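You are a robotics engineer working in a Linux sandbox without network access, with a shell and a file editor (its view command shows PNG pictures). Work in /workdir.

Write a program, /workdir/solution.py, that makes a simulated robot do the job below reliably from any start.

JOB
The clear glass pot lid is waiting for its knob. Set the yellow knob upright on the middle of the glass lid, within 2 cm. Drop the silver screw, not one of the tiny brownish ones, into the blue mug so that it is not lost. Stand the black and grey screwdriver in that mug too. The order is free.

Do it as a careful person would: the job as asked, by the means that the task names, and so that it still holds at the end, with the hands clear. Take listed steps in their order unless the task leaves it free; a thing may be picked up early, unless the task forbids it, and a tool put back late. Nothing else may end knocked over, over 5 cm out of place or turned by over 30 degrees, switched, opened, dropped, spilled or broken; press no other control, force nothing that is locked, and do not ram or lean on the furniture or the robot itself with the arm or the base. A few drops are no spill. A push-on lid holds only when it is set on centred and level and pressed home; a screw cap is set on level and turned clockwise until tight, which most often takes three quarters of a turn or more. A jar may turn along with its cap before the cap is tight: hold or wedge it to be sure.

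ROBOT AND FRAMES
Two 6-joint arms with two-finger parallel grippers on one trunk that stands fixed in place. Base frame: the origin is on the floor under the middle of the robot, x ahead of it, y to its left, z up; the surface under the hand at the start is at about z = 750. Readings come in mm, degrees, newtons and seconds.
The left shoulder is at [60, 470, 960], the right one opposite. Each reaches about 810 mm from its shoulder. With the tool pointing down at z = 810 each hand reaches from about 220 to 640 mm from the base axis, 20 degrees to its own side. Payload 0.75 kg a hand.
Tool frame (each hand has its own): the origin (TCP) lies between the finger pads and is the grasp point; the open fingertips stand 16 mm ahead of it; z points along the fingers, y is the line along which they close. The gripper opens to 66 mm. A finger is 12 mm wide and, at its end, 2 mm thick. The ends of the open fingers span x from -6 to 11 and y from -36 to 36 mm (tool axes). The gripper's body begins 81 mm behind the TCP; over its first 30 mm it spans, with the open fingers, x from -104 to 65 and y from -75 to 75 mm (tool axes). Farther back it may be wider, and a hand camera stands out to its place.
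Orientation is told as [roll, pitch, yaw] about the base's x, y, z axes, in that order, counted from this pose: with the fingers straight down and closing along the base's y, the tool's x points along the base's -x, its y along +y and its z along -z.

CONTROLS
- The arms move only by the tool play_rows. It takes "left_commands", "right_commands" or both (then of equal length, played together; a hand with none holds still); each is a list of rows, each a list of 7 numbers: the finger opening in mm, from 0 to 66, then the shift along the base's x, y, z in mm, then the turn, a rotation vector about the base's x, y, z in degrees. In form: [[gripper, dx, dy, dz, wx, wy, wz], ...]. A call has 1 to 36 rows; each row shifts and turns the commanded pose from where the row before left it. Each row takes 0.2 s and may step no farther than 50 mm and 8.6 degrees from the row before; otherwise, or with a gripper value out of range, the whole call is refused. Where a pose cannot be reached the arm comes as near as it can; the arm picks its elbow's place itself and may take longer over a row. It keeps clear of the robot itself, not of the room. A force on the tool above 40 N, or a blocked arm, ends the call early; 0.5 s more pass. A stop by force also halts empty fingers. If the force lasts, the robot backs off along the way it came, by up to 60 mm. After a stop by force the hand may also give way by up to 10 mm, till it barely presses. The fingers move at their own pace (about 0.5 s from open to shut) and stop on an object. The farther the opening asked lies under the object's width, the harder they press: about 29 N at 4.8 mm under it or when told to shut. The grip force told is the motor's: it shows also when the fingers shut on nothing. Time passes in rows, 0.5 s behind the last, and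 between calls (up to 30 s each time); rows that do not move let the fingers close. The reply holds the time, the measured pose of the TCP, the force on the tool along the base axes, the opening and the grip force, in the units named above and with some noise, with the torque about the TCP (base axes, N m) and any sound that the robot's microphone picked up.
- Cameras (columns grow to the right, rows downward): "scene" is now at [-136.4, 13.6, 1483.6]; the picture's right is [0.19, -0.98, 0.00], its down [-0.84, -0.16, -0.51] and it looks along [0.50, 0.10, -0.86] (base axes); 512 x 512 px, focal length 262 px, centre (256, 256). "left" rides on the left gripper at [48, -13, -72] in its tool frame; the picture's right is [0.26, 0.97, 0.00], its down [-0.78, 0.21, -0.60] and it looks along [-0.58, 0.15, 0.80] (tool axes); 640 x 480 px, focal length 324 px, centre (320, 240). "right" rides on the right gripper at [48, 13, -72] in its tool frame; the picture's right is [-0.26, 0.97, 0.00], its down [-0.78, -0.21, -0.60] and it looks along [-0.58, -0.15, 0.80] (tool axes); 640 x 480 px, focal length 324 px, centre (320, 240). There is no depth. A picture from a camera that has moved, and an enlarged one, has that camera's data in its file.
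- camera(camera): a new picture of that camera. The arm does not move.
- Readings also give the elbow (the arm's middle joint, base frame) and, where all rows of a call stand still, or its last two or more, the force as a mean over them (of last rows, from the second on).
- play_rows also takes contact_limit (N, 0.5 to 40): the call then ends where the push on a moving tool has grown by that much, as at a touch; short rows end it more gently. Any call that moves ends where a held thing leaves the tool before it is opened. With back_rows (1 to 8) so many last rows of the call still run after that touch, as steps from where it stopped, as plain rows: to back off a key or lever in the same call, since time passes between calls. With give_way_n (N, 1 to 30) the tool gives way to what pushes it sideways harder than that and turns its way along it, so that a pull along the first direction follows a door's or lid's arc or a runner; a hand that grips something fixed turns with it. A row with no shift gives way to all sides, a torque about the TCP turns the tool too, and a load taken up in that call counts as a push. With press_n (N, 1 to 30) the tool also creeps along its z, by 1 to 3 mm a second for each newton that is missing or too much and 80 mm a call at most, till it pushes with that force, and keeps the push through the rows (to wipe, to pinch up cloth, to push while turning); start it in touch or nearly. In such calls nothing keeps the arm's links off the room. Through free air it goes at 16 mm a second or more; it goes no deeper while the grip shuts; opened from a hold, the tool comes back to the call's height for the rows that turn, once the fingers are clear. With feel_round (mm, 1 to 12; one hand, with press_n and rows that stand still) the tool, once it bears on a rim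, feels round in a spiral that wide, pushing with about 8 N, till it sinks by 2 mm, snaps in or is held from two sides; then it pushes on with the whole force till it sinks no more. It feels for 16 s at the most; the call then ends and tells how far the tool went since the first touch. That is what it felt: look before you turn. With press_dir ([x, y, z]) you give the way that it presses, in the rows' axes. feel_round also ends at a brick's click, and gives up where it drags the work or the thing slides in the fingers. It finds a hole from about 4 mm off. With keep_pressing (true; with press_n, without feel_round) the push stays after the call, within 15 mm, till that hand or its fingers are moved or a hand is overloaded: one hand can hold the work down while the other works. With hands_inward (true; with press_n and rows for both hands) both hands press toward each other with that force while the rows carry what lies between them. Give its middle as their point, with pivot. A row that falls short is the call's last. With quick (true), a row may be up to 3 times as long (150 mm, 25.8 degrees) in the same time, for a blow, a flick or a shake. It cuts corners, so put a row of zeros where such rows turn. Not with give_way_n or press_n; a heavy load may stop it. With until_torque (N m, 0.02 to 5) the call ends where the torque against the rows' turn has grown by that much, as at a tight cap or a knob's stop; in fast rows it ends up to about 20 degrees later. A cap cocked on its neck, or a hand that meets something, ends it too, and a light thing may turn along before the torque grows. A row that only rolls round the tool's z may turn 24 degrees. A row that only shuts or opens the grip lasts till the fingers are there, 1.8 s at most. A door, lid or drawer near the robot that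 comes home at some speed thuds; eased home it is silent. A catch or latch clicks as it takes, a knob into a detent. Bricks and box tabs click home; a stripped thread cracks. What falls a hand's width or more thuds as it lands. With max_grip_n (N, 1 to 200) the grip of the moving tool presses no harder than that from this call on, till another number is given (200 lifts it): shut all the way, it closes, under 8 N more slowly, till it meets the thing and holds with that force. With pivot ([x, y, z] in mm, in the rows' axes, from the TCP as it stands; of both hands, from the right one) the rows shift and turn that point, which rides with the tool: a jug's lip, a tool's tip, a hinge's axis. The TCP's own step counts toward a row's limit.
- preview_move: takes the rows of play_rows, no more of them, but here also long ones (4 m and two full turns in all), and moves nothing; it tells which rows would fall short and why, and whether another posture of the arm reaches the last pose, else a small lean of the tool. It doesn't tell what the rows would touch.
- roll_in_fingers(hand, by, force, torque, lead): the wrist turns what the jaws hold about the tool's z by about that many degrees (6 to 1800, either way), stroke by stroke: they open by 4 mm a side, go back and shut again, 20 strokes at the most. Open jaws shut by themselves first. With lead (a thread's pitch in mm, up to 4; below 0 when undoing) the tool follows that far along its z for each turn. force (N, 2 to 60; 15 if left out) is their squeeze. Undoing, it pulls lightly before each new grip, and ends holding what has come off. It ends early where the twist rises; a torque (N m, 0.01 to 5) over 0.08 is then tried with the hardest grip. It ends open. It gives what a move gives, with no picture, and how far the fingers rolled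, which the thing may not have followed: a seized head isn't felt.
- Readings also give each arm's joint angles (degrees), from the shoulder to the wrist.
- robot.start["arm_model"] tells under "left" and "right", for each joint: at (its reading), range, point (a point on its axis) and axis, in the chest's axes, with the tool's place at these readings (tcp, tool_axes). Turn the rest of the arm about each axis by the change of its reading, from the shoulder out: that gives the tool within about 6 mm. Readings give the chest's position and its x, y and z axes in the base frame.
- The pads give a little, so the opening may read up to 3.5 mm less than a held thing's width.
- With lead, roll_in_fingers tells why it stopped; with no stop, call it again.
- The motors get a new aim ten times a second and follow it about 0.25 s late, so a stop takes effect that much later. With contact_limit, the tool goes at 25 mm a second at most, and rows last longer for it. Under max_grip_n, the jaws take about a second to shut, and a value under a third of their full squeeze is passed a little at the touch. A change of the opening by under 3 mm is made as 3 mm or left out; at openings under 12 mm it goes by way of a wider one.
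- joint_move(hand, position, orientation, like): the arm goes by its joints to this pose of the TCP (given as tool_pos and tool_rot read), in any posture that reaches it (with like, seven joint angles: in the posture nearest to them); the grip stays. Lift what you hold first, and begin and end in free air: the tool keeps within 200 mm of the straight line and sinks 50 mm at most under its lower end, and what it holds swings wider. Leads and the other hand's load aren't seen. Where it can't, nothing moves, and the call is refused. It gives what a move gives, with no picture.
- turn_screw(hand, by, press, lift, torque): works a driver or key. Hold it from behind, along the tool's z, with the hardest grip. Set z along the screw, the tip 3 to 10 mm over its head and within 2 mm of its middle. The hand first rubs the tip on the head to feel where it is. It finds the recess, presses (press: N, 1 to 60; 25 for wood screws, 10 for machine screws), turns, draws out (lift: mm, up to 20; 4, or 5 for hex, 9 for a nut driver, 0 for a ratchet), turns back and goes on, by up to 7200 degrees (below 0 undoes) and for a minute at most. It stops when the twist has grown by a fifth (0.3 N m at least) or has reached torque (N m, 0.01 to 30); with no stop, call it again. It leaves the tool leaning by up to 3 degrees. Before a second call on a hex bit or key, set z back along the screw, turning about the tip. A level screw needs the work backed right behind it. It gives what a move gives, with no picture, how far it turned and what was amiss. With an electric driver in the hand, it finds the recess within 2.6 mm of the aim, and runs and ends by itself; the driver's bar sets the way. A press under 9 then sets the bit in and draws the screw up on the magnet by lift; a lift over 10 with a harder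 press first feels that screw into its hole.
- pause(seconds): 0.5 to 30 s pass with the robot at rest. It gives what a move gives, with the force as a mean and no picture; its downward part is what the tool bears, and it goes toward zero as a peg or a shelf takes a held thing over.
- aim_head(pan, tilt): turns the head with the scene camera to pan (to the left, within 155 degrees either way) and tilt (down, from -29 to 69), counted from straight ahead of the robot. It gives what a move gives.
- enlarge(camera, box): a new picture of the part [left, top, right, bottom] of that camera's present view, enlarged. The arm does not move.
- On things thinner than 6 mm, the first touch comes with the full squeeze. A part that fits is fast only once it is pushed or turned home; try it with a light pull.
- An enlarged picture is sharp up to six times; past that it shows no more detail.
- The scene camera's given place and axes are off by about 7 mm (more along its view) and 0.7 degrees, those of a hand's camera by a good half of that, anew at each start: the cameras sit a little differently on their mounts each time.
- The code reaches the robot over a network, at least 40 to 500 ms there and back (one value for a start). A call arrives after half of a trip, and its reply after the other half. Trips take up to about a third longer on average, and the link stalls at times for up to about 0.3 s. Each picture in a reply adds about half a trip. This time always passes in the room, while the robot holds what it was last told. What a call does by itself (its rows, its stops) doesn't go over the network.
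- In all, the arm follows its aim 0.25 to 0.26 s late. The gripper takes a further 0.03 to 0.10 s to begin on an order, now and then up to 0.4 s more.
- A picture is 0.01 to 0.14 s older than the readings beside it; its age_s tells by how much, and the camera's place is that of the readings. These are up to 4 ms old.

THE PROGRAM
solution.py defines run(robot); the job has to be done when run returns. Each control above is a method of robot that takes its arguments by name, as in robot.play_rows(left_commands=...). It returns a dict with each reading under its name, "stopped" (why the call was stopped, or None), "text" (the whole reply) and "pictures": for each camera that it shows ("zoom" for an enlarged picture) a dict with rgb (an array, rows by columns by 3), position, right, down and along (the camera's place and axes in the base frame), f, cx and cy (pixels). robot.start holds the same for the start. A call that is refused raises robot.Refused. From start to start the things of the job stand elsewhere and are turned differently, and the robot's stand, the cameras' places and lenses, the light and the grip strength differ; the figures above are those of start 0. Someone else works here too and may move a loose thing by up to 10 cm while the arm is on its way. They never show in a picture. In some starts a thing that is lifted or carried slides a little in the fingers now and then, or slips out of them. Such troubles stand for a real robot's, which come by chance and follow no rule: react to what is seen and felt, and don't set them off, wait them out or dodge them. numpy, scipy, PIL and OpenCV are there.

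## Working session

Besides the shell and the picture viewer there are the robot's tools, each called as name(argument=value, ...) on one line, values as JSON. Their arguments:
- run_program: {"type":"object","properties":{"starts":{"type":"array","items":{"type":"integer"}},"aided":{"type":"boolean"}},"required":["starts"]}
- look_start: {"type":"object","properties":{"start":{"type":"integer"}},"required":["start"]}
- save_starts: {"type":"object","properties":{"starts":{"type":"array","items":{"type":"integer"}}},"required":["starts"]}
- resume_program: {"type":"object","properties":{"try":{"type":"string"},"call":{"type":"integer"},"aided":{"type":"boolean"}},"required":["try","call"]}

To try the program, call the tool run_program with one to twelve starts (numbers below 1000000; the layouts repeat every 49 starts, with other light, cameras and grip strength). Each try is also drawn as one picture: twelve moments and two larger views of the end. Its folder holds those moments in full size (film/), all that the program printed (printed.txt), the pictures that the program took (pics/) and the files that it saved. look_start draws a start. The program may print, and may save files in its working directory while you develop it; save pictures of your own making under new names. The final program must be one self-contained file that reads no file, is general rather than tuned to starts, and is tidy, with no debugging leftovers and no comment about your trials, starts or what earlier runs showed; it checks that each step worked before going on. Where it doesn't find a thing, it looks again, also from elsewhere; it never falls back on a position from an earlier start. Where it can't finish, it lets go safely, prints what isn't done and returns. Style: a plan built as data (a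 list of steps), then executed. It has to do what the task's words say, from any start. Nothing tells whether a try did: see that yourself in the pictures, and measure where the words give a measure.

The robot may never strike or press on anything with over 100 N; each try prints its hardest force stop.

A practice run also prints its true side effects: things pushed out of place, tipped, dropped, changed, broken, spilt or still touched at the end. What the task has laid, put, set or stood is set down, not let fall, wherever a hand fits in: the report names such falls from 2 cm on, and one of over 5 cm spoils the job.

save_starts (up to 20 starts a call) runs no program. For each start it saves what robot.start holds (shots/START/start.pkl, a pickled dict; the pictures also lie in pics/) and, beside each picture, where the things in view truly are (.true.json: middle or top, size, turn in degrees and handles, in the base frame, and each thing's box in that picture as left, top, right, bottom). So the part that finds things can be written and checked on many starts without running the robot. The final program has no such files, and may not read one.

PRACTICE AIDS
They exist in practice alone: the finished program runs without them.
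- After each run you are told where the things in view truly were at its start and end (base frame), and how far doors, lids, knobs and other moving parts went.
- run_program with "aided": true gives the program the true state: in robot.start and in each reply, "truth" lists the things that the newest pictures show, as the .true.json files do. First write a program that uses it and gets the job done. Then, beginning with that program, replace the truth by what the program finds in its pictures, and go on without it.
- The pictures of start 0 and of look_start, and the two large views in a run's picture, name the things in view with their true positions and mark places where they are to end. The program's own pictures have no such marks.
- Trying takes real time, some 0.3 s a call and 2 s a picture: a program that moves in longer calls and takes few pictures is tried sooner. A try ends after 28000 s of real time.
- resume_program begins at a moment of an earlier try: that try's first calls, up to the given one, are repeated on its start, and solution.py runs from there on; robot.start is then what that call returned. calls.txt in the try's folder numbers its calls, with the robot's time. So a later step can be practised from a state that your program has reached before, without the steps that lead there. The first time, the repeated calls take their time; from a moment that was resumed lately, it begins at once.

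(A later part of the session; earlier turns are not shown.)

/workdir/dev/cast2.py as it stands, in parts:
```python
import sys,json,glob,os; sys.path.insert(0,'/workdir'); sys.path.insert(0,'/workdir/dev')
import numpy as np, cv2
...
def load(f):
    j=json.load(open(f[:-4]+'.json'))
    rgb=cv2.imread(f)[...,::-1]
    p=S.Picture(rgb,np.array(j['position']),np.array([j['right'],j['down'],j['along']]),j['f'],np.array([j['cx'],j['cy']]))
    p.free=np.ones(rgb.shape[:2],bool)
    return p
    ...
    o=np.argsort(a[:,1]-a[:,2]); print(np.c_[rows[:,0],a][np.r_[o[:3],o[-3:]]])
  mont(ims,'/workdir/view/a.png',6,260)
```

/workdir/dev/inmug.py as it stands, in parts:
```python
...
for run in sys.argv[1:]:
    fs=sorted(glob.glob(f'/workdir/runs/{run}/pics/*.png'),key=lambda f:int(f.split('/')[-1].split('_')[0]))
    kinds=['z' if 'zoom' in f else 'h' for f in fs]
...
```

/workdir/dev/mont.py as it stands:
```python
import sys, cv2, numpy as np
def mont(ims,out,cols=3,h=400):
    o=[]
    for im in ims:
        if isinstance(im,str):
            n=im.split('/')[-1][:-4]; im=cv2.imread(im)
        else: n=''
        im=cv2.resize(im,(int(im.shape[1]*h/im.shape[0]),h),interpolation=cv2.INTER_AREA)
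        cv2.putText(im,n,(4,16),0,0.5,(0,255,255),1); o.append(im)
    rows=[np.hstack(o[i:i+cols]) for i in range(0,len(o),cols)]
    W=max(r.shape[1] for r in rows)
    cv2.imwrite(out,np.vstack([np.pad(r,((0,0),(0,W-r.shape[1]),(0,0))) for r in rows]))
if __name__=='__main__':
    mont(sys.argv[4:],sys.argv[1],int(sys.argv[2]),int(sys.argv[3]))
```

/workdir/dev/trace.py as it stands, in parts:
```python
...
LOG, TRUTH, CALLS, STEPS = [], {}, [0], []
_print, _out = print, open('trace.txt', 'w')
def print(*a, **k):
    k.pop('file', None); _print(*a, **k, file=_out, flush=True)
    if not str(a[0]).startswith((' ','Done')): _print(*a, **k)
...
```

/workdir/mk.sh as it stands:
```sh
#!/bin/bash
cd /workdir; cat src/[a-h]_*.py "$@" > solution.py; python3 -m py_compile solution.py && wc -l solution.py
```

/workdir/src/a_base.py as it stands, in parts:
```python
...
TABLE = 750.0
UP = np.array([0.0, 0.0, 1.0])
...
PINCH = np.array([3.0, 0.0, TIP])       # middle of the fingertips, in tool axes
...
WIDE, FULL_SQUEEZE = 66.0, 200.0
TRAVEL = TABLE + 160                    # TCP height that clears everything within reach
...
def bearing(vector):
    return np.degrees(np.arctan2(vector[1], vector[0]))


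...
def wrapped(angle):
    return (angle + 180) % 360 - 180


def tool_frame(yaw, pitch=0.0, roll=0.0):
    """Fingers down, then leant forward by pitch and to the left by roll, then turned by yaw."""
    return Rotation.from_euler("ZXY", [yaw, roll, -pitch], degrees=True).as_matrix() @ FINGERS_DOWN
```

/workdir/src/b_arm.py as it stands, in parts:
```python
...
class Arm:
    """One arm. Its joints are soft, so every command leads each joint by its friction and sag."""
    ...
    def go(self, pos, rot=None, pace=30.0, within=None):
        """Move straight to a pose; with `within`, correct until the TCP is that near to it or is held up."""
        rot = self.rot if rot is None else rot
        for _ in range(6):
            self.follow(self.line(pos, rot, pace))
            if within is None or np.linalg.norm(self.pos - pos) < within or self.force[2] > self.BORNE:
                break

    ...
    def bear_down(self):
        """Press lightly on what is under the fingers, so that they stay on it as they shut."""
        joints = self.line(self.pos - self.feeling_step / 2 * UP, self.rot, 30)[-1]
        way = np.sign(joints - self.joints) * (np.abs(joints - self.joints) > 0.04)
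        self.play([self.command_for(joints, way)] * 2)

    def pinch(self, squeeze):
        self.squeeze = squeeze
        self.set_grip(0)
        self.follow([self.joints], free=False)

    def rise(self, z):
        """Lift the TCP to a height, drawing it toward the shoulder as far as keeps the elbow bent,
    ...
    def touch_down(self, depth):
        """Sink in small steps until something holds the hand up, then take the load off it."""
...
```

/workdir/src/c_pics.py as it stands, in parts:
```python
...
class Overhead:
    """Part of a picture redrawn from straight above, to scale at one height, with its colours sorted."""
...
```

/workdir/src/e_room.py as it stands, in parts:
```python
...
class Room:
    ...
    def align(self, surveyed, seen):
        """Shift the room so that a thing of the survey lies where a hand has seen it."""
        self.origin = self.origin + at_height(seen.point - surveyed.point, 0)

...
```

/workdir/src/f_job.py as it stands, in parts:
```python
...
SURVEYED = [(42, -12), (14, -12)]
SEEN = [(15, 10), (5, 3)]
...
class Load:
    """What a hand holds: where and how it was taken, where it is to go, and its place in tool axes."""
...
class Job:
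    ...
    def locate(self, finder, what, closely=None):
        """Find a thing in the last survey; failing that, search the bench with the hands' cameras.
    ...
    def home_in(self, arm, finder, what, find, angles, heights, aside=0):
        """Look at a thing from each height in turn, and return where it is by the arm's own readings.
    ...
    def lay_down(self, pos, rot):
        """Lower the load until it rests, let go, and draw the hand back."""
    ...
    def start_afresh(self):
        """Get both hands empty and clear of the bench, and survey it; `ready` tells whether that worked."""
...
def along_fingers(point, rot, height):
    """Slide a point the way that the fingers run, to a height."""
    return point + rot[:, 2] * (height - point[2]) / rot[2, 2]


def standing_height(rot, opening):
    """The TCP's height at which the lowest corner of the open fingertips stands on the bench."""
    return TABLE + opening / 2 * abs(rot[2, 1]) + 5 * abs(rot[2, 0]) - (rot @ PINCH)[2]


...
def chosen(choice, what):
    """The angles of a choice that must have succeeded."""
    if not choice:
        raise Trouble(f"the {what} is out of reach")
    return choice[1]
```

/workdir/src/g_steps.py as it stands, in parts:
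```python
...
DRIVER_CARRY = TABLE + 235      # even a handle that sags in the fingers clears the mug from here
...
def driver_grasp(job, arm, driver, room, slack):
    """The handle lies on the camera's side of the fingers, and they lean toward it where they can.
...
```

```bash
cd /workdir && for r in 058_start3011 054_start2103 054_start2127 058_start3001 058_start3005; do echo "== $r"; awk '{k=substr($4,1,2); if(k==p){n++} else {if(p!="")printf "%s%s@%s ", p, (n>1?"x" n:""), t; p=k; n=1; t=$1} } END{print ""}' runs/$r/calls.txt | tr ' ' '\n' | tail -34 | tr '\n' ' '; echo; done; python3 - <<'EOF'
import sys,glob,json; sys.path.insert(0,'/workdir/dev'); sys.path.insert(0,'/workdir')
import numpy as np, cv2, solution as S
from cast2 import load
from mont import mont
ims=[]
for run in ['058_start3011','054_start2103','054_start2127','058_start3001']:
    fs=sorted(glob.glob(f'/workdir/runs/{run}/pics/*.png'),key=lambda f:int(f.split('/')[-1].split('_')[0]))
    z=[]
    groups=[]
    for i,f in enumerate(fs):
        if 'zoom' in f:
            if 'zoom' in fs[i-1] and len(groups[-1])<6 and int(f.split('/')[-1][:3])-int(fs[i-1].split('/')[-1][:3])<=2: groups[-1].append(f)
            else: groups.append([f])
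    groups=[g for g in groups if len(g)==6]
    for g in groups[-4:]:
        p=load(g[0]); t=[load(f).rgb for f in g]; p.rgb=np.vstack([np.hstack(t[:3]),np.hstack(t[3:])]); p.free=np.ones(p.rgb.shape[:2],bool)
        v=S.Overhead(p,np.array([400,-50,760.]),[170,230],1.0)
        im=np.uint8(np.clip(v.rgb[::-1,::-1,::-1]*1.6,0,255)).copy(); cv2.putText(im,run[9:]+' '+g[0].split('/')[-1][:3],(4,330),0,.8,(0,255,255),2); ims.append(im)
mont(ims,'/workdir/view/a.png',4,260)
EOF
```

```text
== 058_start3011
ca@194 pr@195 pl@196 ca@197 plx6@198 enx6@204 pl@210 ca@211 plx2@212 enx6@214 pr@220 pl@221 ca@222 pr@223 pl@224 ca@225 pl@226 ca@227 plx15@228 jo@243 plx4@244 enx6@248 pr@254 pl@255 ca@256 pr@257 pl@258 ca@259 pl@260 ca@261 plx16@262 en@278 plx18@279  
== 054_start2103
pl@142 ca@143 plx7@144 enx6@151 plx2@157 ca@159 plx3@160 enx6@163 prx2@169 pl@171 ca@172 pr@173 pl@174 ca@175 pl@176 ca@177 plx17@178 jo@195 plx4@196 enx6@200 prx2@206 pl@208 ca@209 pr@210 pl@211 ca@212 pl@213 ca@214 plx17@215 en@232 pl@233 en@234 plx24@235  
== 054_start2127
pl@150 ca@151 plx6@152 enx6@158 pl@164 ca@165 plx2@166 enx6@168 prx2@174 pl@176 ca@177 pr@178 pl@179 ca@180 pl@181 ca@182 plx18@183 jo@201 plx4@202 enx6@206 prx2@212 pl@214 ca@215 pr@216 pl@217 ca@218 pl@219 ca@220 plx16@221 en@237 plx2@238 en@240 plx21@241  
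== 058_start3001
pl@228 ca@229 pl@230 ca@231 plx14@232 jo@246 plx4@247 enx6@251 pr@257 pl@258 ca@259 pr@260 pl@261 ca@262 pl@263 ca@264 plx15@265 jo@280 plx4@281 enx6@285 pr@291 pl@292 ca@293 pr@294 pl@295 ca@296 pl@297 ca@298 plx20@299 en@319 plx3@320 en@323 plx21@324  
== 058_start3005
plx17@253 en@270 plx15@271 enx6@286 prx2@292 pl@294 ca@295 pr@296 pl@297 ca@298 pl@299 ca@300 plx16@301 en@317 pl@318 en@319 plx19@320 enx6@339 prx2@345 pl@347 ca@348 pr@349 pl@350 ca@351 pl@352 ca@353 plx15@354 en@369 plx2@370 en@372 pl@373 en@374 plx14@375  
```

View /workdir/view/a.png

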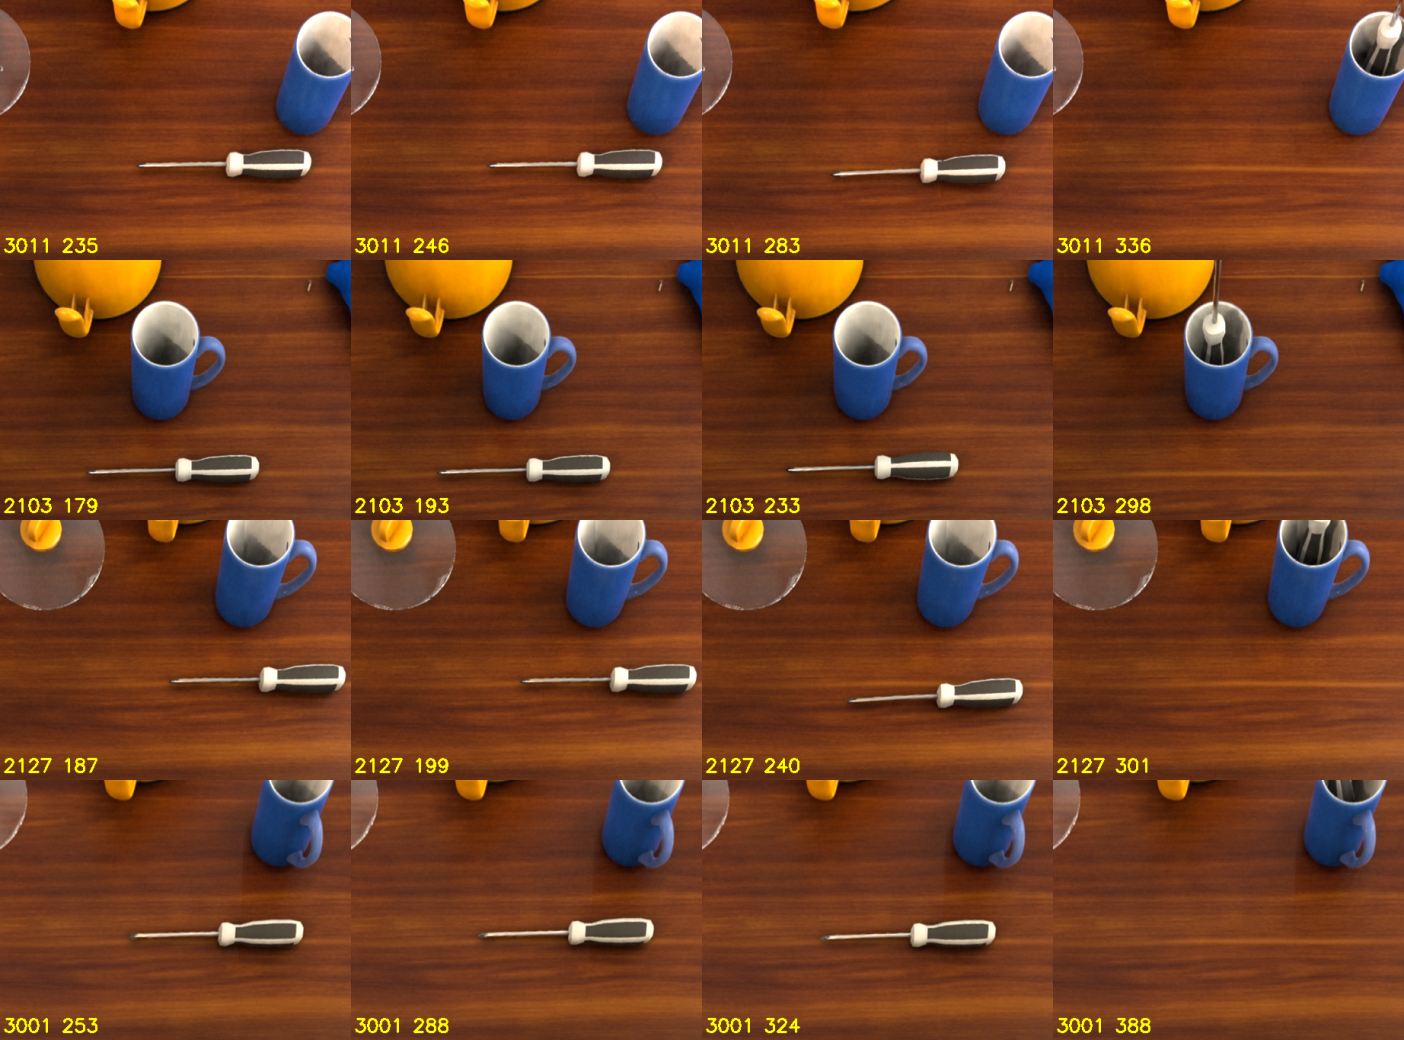

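```bash
cd /workdir && cat > dev/lift_test.py <<'EOF'

_res = open('lifts.txt', 'w')
_force = [0]
_rd = Arm.read
def _read(self, reply):
    _rd(self, reply); _force[0] = reply[self.name + '_gripper_force']
Arm.read = _read
def _drv(): t = TRUTH['cross-head screwdriver']; return t
def lift_once(job, shift, pitch, name):
    mug, surveyed = job.locate(find_mug, "mug"), job.locate(find_driver, "screwdriver")
    room = job.room(*[(surveyed.point + along * surveyed.axis, 12) for along in range(-24, 80, 12)])
    arm = job.arms[1]; arm.grip = WIDE
    angles = driver_grasp(job, arm, surveyed, room, SURVEYED)[1]
    driver = job.home_in(arm, find_driver, "screwdriver", surveyed, angles, [TRAVEL])
    room.align(surveyed, driver)
    angles = chosen(driver_grasp(job, arm, driver, room, SEEN), "screwdriver")
    if pitch is not None: angles = (angles[0], pitch, angles[2])
    rot, arm.grip = tool_frame(*angles), 30
    driver = job.home_in(arm, find_driver, "screwdriver", driver, angles, [TABLE + 62])
    pos = along_fingers(driver.point + shift * driver.axis - PINCH[0] * rot[:, 0], rot, standing_height(rot, arm.grip))
    arm.go(pos + 22 * UP, rot, within=3)
    arm.go(pos + 9 * UP, rot, pace=10, within=2)
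    arm.touch_down(36)
    arm.bear_down()
    arm.pinch(FULL_SQUEEZE)
    t = _drv()
    line = f"{name} off{wrapped(angles[0]-bearing(driver.axis)):.0f} p{angles[1]} r{angles[2]} w{arm.width} F{_force[0]:.0f} dz{arm.pos[2]-pos[2]:.0f} dy{arm.pos[1]-t['centre'][1]:.0f} t{t.get('tilt')}"
    job.load = Load(arm, arm.pos, angles, arm.joints, mug, np.zeros(3))
    try:
        arm.go(arm.pos + 25 * UP, pace=8); line += f" -> t{_drv().get('tilt')} w{arm.width}"
        job.load.lifted = arm.joints
        arm.rise(DRIVER_CARRY); line += f" -> t{_drv().get('tilt')} w{arm.width}"
        job.load.lifted = arm.joints
    except Trouble: line += " SLIP"; raise
    finally: _print(line, file=_res, flush=True)
    job.lay_down(job.load.pos, rot)
def _run(robot):
    job = Job(robot); job.start_afresh()
    for k in range(12):
        job.failed_approaches = []
        try: lift_once(job, *VARIANTS[k % len(VARIANTS)])
        except (Trouble, robot.Refused) as e: print('  ', e); job.start_afresh()
VARIANTS = [(0, None, 'A'), (-12, None, 'B'), (0, 0, 'C')]
EOF
./mk.sh dev/trace.py dev/lift_test.py
```

```text
1537 solution.py
```

run_program(starts=[3001,3011,2103,2127], aided=true)

```text
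start 3001: the program ran to its end; ended at 721 s after 459 calls; force stops 0; side effects: none; picture: runs/060_start3001/film.png
truly, at the start (base frame, mm): lid knob middle [278.0, 237.0, 762.0], turned -136.0 degrees; glass lid middle [541.0, 224.0, 761.0], turned 85.0 degrees; silver screw middle [404.0, 12.0, 757.0], turned -169.0 degrees; mug middle [468.0, -196.0, 797.0], turned -157.0 degrees; cross-head screwdriver middle [350.0, -102.0, 762.0], turned 0.0 degrees; round base cover middle [641.0, -8.0, 848.0], turned -90.0 degrees; black screw middle [641.0, -8.0, 844.0], turned -90.0 degrees; electric pot middle [610.0, -9.0, 802.0], turned -90.0 degrees; pot switch middle [670.0, 73.0, 826.0], turned to -12.0 degrees (shut -12.0, open 12.0)
truly, at the end (base frame, mm): lid knob middle [278.0, 237.0, 762.0], turned -136.0 degrees; glass lid middle [541.0, 224.0, 761.0], turned 85.0 degrees; silver screw middle [399.0, 18.0, 753.0], turned -151.0 degrees; mug middle [468.0, -196.0, 797.0], turned -157.0 degrees; cross-head screwdriver middle [390.0, -32.0, 762.0], turned 3.0 degrees; electric pot middle [610.0, -9.0, 802.0], turned -90.0 degrees; round base cover middle [641.0, -8.0, 848.0], turned -90.0 degrees; power bank middle [516.0, 579.0, 762.0], turned -85.0 degrees; click pen middle [622.0, 480.0, 758.0], turned -104.0 degrees
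truly, parts that move: pot switch turns from -12 (shut) to 12 (open) degrees: -12 at the start, -12 to -12 on the way, -12 at the end; power bank button slides from 0 (shut) to 1 (open) mm: -0 at the start, -0 to -0 on the way, -0 at the end
Setback: the load slipped out of the fingers.
Setback: the load slipped out of the fingers.
Setback: the load slipped out of the fingers.
Setback: the load slipped out of the fingers.

start 3011: the program ran to its end; ended at 654 s after 463 calls; force stops 0; side effects: none; picture: runs/060_start3011/film.png
truly, at the start (base frame, mm): lid knob middle [434.0, 387.0, 762.0], turned -101.0 degrees; glass lid middle [490.0, 232.0, 761.0], turned 34.0 degrees; mug middle [442.0, -228.0, 797.0], turned -63.0 degrees; cross-head screwdriver middle [350.0, -102.0, 762.0], turned 0.0 degrees; round base cover middle [641.0, -8.0, 848.0], turned -90.0 degrees; black screw middle [641.0, -8.0, 844.0], turned -90.0 degrees; electric pot middle [610.0, -9.0, 802.0], turned -90.0 degrees
truly, at the end (base frame, mm): lid knob middle [434.0, 387.0, 762.0], turned -101.0 degrees; glass lid middle [490.0, 232.0, 761.0], turned 34.0 degrees; silver screw middle [361.0, 162.0, 757.0], turned -135.0 degrees; mug middle [442.0, -228.0, 797.0], turned -63.0 degrees; cross-head screwdriver middle [340.0, -74.0, 762.0], turned -3.0 degrees; electric pot middle [610.0, -9.0, 802.0], turned -90.0 degrees; round base cover middle [641.0, -8.0, 848.0], turned -90.0 degrees; power bank middle [516.0, 579.0, 762.0], turned -85.0 degrees; click pen middle [622.0, 480.0, 758.0], turned -104.0 degrees
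truly, parts that move: power bank button slides from 0 (shut) to 1 (open) mm: -0 at the start, -0 to -0 on the way, -0 at the end
Setback: the load slipped out of the fingers.

start 2103: the program ran to its end; ended at 728 s after 485 calls; force stops 0; side effects: none; picture: runs/060_start2103/film.png
truly, at the start (base frame, mm): lid knob middle [278.0, 444.0, 762.0], turned 15.0 degrees; glass lid middle [392.0, 289.0, 761.0], turned 97.0 degrees; silver screw middle [326.0, 92.0, 757.0], turned 104.0 degrees; mug middle [410.0, -58.0, 797.0], turned -90.0 degrees; cross-head screwdriver middle [300.0, -52.0, 762.0], turned 0.0 degrees; round base cover middle [591.0, 42.0, 848.0], turned -90.0 degrees; black screw middle [591.0, 42.0, 844.0], turned -90.0 degrees; electric pot middle [560.0, 41.0, 802.0], turned -90.0 degrees; power bank middle [466.0, 629.0, 762.0], turned -85.0 degrees; click pen middle [572.0, 530.0, 758.0], turned -104.0 degrees; power bank button middle [476.0, 687.0, 775.0], slid to -0.0 (shut 0.0, open 1.0)
truly, at the end (base frame, mm): lid knob middle [278.0, 444.0, 762.0], turned 15.0 degrees; glass lid middle [392.0, 289.0, 761.0], turned 97.0 degrees; silver screw middle [334.0, 90.0, 753.0], turned 86.0 degrees; mug middle [410.0, -58.0, 797.0], turned -90.0 degrees; cross-head screwdriver middle [310.0, -12.0, 762.0], turned -4.0 degrees; electric pot middle [560.0, 41.0, 802.0], turned -90.0 degrees; round base cover middle [591.0, 42.0, 848.0], turned -90.0 degrees; pot switch middle [620.0, 123.0, 826.0], turned to -12.0 degrees (shut -12.0, open 12.0); power bank middle [466.0, 629.0, 762.0], turned -85.0 degrees; click pen middle [572.0, 530.0, 758.0], turned -104.0 degrees
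truly, parts that move: power bank button slides from 0 (shut) to 1 (open) mm: -0 at the start, -0 to -0 on the way, -0 at the end; pot switch turns from -12 (shut) to 12 (open) degrees: -12 at the start, -12 to -12 on the way, -12 at the end; lid latch turns from 0 (shut) to 60 (open) degrees: -0 at the start, -0 to -0 on the way, -0 at the end; pen button slides from 0 (shut) to 5 (open) mm: -0 at the start, -0 to -0 on the way, -0 at the end
Setback: the load slipped out of the fingers.
Setback: the load slipped out of the fingers.

start 2127: the program ran to its end; ended at 512 s after 325 calls; force stops 0; side effects: none; picture: runs/060_start2127/film.png
truly, at the start (base frame, mm): lid knob middle [380.0, 315.0, 762.0], turned 164.0 degrees; glass lid middle [528.0, 125.0, 761.0], turned -179.0 degrees; silver screw middle [397.0, -82.0, 757.0], turned -99.0 degrees; mug middle [460.0, -158.0, 797.0], turned -90.0 degrees; cross-head screwdriver middle [350.0, -152.0, 762.0], turned 0.0 degrees; round base cover middle [641.0, -58.0, 848.0], turned -90.0 degrees
truly, at the end (base frame, mm): lid knob middle [389.0, 358.0, 762.0], turned 143.0 degrees; glass lid middle [528.0, 125.0, 761.0], turned -179.0 degrees; silver screw middle [413.0, -72.0, 753.0], turned -58.0 degrees; mug middle [460.0, -158.0, 797.0], turned -90.0 degrees; cross-head screwdriver middle [405.0, 318.0, 762.0], turned -124.0 degrees; power bank middle [516.0, 529.0, 762.0], turned -85.0 degrees; microfibre cloth middle [596.0, -480.0, 772.0], its own corners [[626.0, -392.0, 753.0], [708.0, -560.0, 757.0], [566.0, -561.0, 759.0], [538.0, -400.0, 753.0]], 38% lying open; click pen middle [622.0, 430.0, 758.0], turned -104.0 degrees
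truly, parts that move: power bank button slides from 0 (shut) to 1 (open) mm: -0 at the start, -0 to -0 on the way, -0 at the end
Setback: the load slipped out of the fingers.
Setback: the load slipped out of the fingers.
Traceback (most recent call last):
  File "solution.py", line 1482, in run
    try: _run(Spy(robot))
         ~~~~^^^^^^^^^^^^
  File "solution.py", line 1535, in _run
    try: lift_once(job, *VARIANTS[k % len(VARIANTS)])
         ~~~~~~~~~^^^^^^^^^^^^^^^^^^^^^^^^^^^^^^^^^^^
  File "solution.py", line 1507, in lift_once
    angles = driver_grasp(job, arm, surveyed, room, SURVEYED)[1]
             ~~~~~~~~~~~~~~~~~~~~~~~~~~~~~~~~~~~~~~~~~~~~~~~~^^^
TypeError: 'NoneType' object is not subscriptable
```

```bash
cd /workdir && ./mk.sh; for s in 3001 3011 2103 2127; do d=$(ls -d runs/*_start$s | tail -1); echo "== $s"; cat $d/lifts.txt; done
```

```text
1421 solution.py
== 3001
A off0 p-15 r0 w4.8 F20 dz-0 dy38 t88 -> t97 w5.0 -> t143 w5.0
B off0 p-15 r0 w4.8 F20 dz-0 dy26 t88 -> t100 w4.8 -> t141 w5.0
C off0 p0 r0 w2.9 F20 dz-0 dy36 t90 -> t89 w2.9 -> t89 w2.9
A off0 p-10 r0 w5.0 F20 dz-0 dy39 t88 -> t87 w5.0 -> t88 w5.0
B off0 p-10 r0 w5.0 F20 dz0 dy22 t87 SLIP
C off0 p0 r-10 w5.0 F20 dz-1 dy38 t88 -> t87 w5.0 SLIP
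A off0 p-10 r-10 w4.7 F20 dz-1 dy38 t88 -> t88 w5.0 -> t88 w5.0
B off0 p-10 r-10 w5.0 F20 dz-1 dy27 t88 -> t91 w5.0 -> t91 w5.0
C off0 p0 r-10 w4.8 F20 dz-2 dy39 t87 -> t90 w5.0 SLIP
A off0 p-10 r-10 w5.0 F20 dz1 dy39 t88 -> t88 w5.0 -> t88 w5.0
B off-1 p-5 r-10 w5.0 F20 dz-0 dy25 t88 -> t91 w5.0 SLIP
C off0 p0 r-10 w5.0 F20 dz-1 dy39 t88 -> t92 w5.0 -> t92 w5.0
== 3011
A off0 p-15 r0 w4.7 F26 dz1 dy37 t88 -> t93 w4.7 -> t93 w4.7
B off0 p-15 r0 w4.7 F26 dz2 dy25 t88 -> t88 w4.7 -> t88 w4.7
C off1 p0 r0 w3.1 F26 dz1 dy37 t88 -> t88 w3.1 -> t88 w3.1
A off0 p-15 r0 w4.7 F26 dz1 dy35 t88 -> t88 w4.7 -> t88 w4.7
B off0 p-15 r0 w4.7 F26 dz1 dy26 t88 -> t88 w4.7 -> t97 w4.7
C off0 p0 r0 w3.4 F26 dz1 dy35 t89 -> t100 w3.1 -> t100 w3.1
A off0 p-15 r0 w5.0 F26 dz1 dy36 t88 -> t92 w4.7 -> t92 w4.7
B off0 p-15 r0 w4.7 F26 dz1 dy23 t88 -> t88 w4.7 -> t87 w4.7
C off0 p0 r0 w4.7 F26 dz2 dy36 t88 -> t88 w4.7 -> t88 w4.7
A off0 p-10 r0 w4.7 F26 dz1 dy36 t88 SLIP
B off0 p-15 r0 w4.7 F26 dz1 dy25 t88 -> t88 w4.7 -> t88 w4.7
C off0 p0 r0 w4.7 F26 dz2 dy36 t88 -> t88 w4.7 -> t87 w4.7
== 2103
A off0 p-15 r-10 w4.8 F29 dz-5 dy40 t88 -> t88 w4.8 -> t90 w4.6
B off0 p-15 r-10 w4.8 F30 dz-3 dy27 t88 -> t88 w4.8 -> t88 w4.8
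C off0 p0 r-10 w4.8 F29 dz-3 dy39 t88 -> t88 w4.8 -> t91 w4.6
A off0 p-15 r-10 w4.8 F30 dz-5 dy40 t88 -> t90 w4.6 -> t90 w4.8
B off0 p-15 r-10 w4.8 F30 dz-4 dy28 t88 -> t88 w4.8 -> t88 w4.8
C off0 p0 r-10 w4.8 F29 dz-4 dy39 t88 -> t88 w4.8 -> t90 w4.6
A off0 p-10 r-10 w4.8 F29 dz-5 dy40 t88 -> t96 w4.8 -> t96 w4.8
B off0 p-10 r-10 w4.6 F28 dz-5 dy29 t88 -> t88 w4.8 SLIP
C off0 p0 r-10 w4.6 F29 dz-3 dy39 t88 SLIP
A off0 p-10 r-10 w4.6 F29 dz-5 dy38 t88 -> t89 w4.6 -> t89 w4.6
B off0 p-10 r-10 w4.6 F29 dz-5 dy28 t87 -> t88 w4.8 -> t88 w4.8
C off0 p0 r-10 w4.6 F29 dz-5 dy37 t87 -> t88 w4.6 -> t90 w4.6
== 2127
A off0 p-20 r-10 w5.0 F24 dz-1 dy45 t88 -> t88 w5.0 SLIP
B off0 p5 r-10 w5.0 F24 dz2 dy28 t88 -> t87 w5.0 -> t87 w4.8
C off0 p0 r-20 w4.8 F24 dz1 dy40 t87 -> t87 w4.8 -> t87 w4.8
A off0 p0 r-20 w4.8 F24 dz4 dy39 t88 -> t88 w4.8 -> t88 w4.8
B off0 p5 r-20 w4.8 F24 dz2 dy29 t88 -> t88 w4.8 -> t88 w4.8
C off0 p0 r-20 w4.8 F24 dz3 dy40 t88 -> t88 w4.8 -> t88 w4.8
A off0 p5 r-30 w4.8 F24 dz3 dy39 t88 -> t88 w4.8 -> t88 w4.8
C off0 p0 r-30 w4.8 F24 dz2 dy44 t89 -> t89 w4.8 SLIP
```

```bash
cd /workdir && cmp solution.py final_candidate_5.py && echo same && wc -l solution.py && grep -n -i -E "truth|open\(|pickle|start [0-9]|trial|debug" solution.py | head
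```

```text
same
1421 solution.py
```

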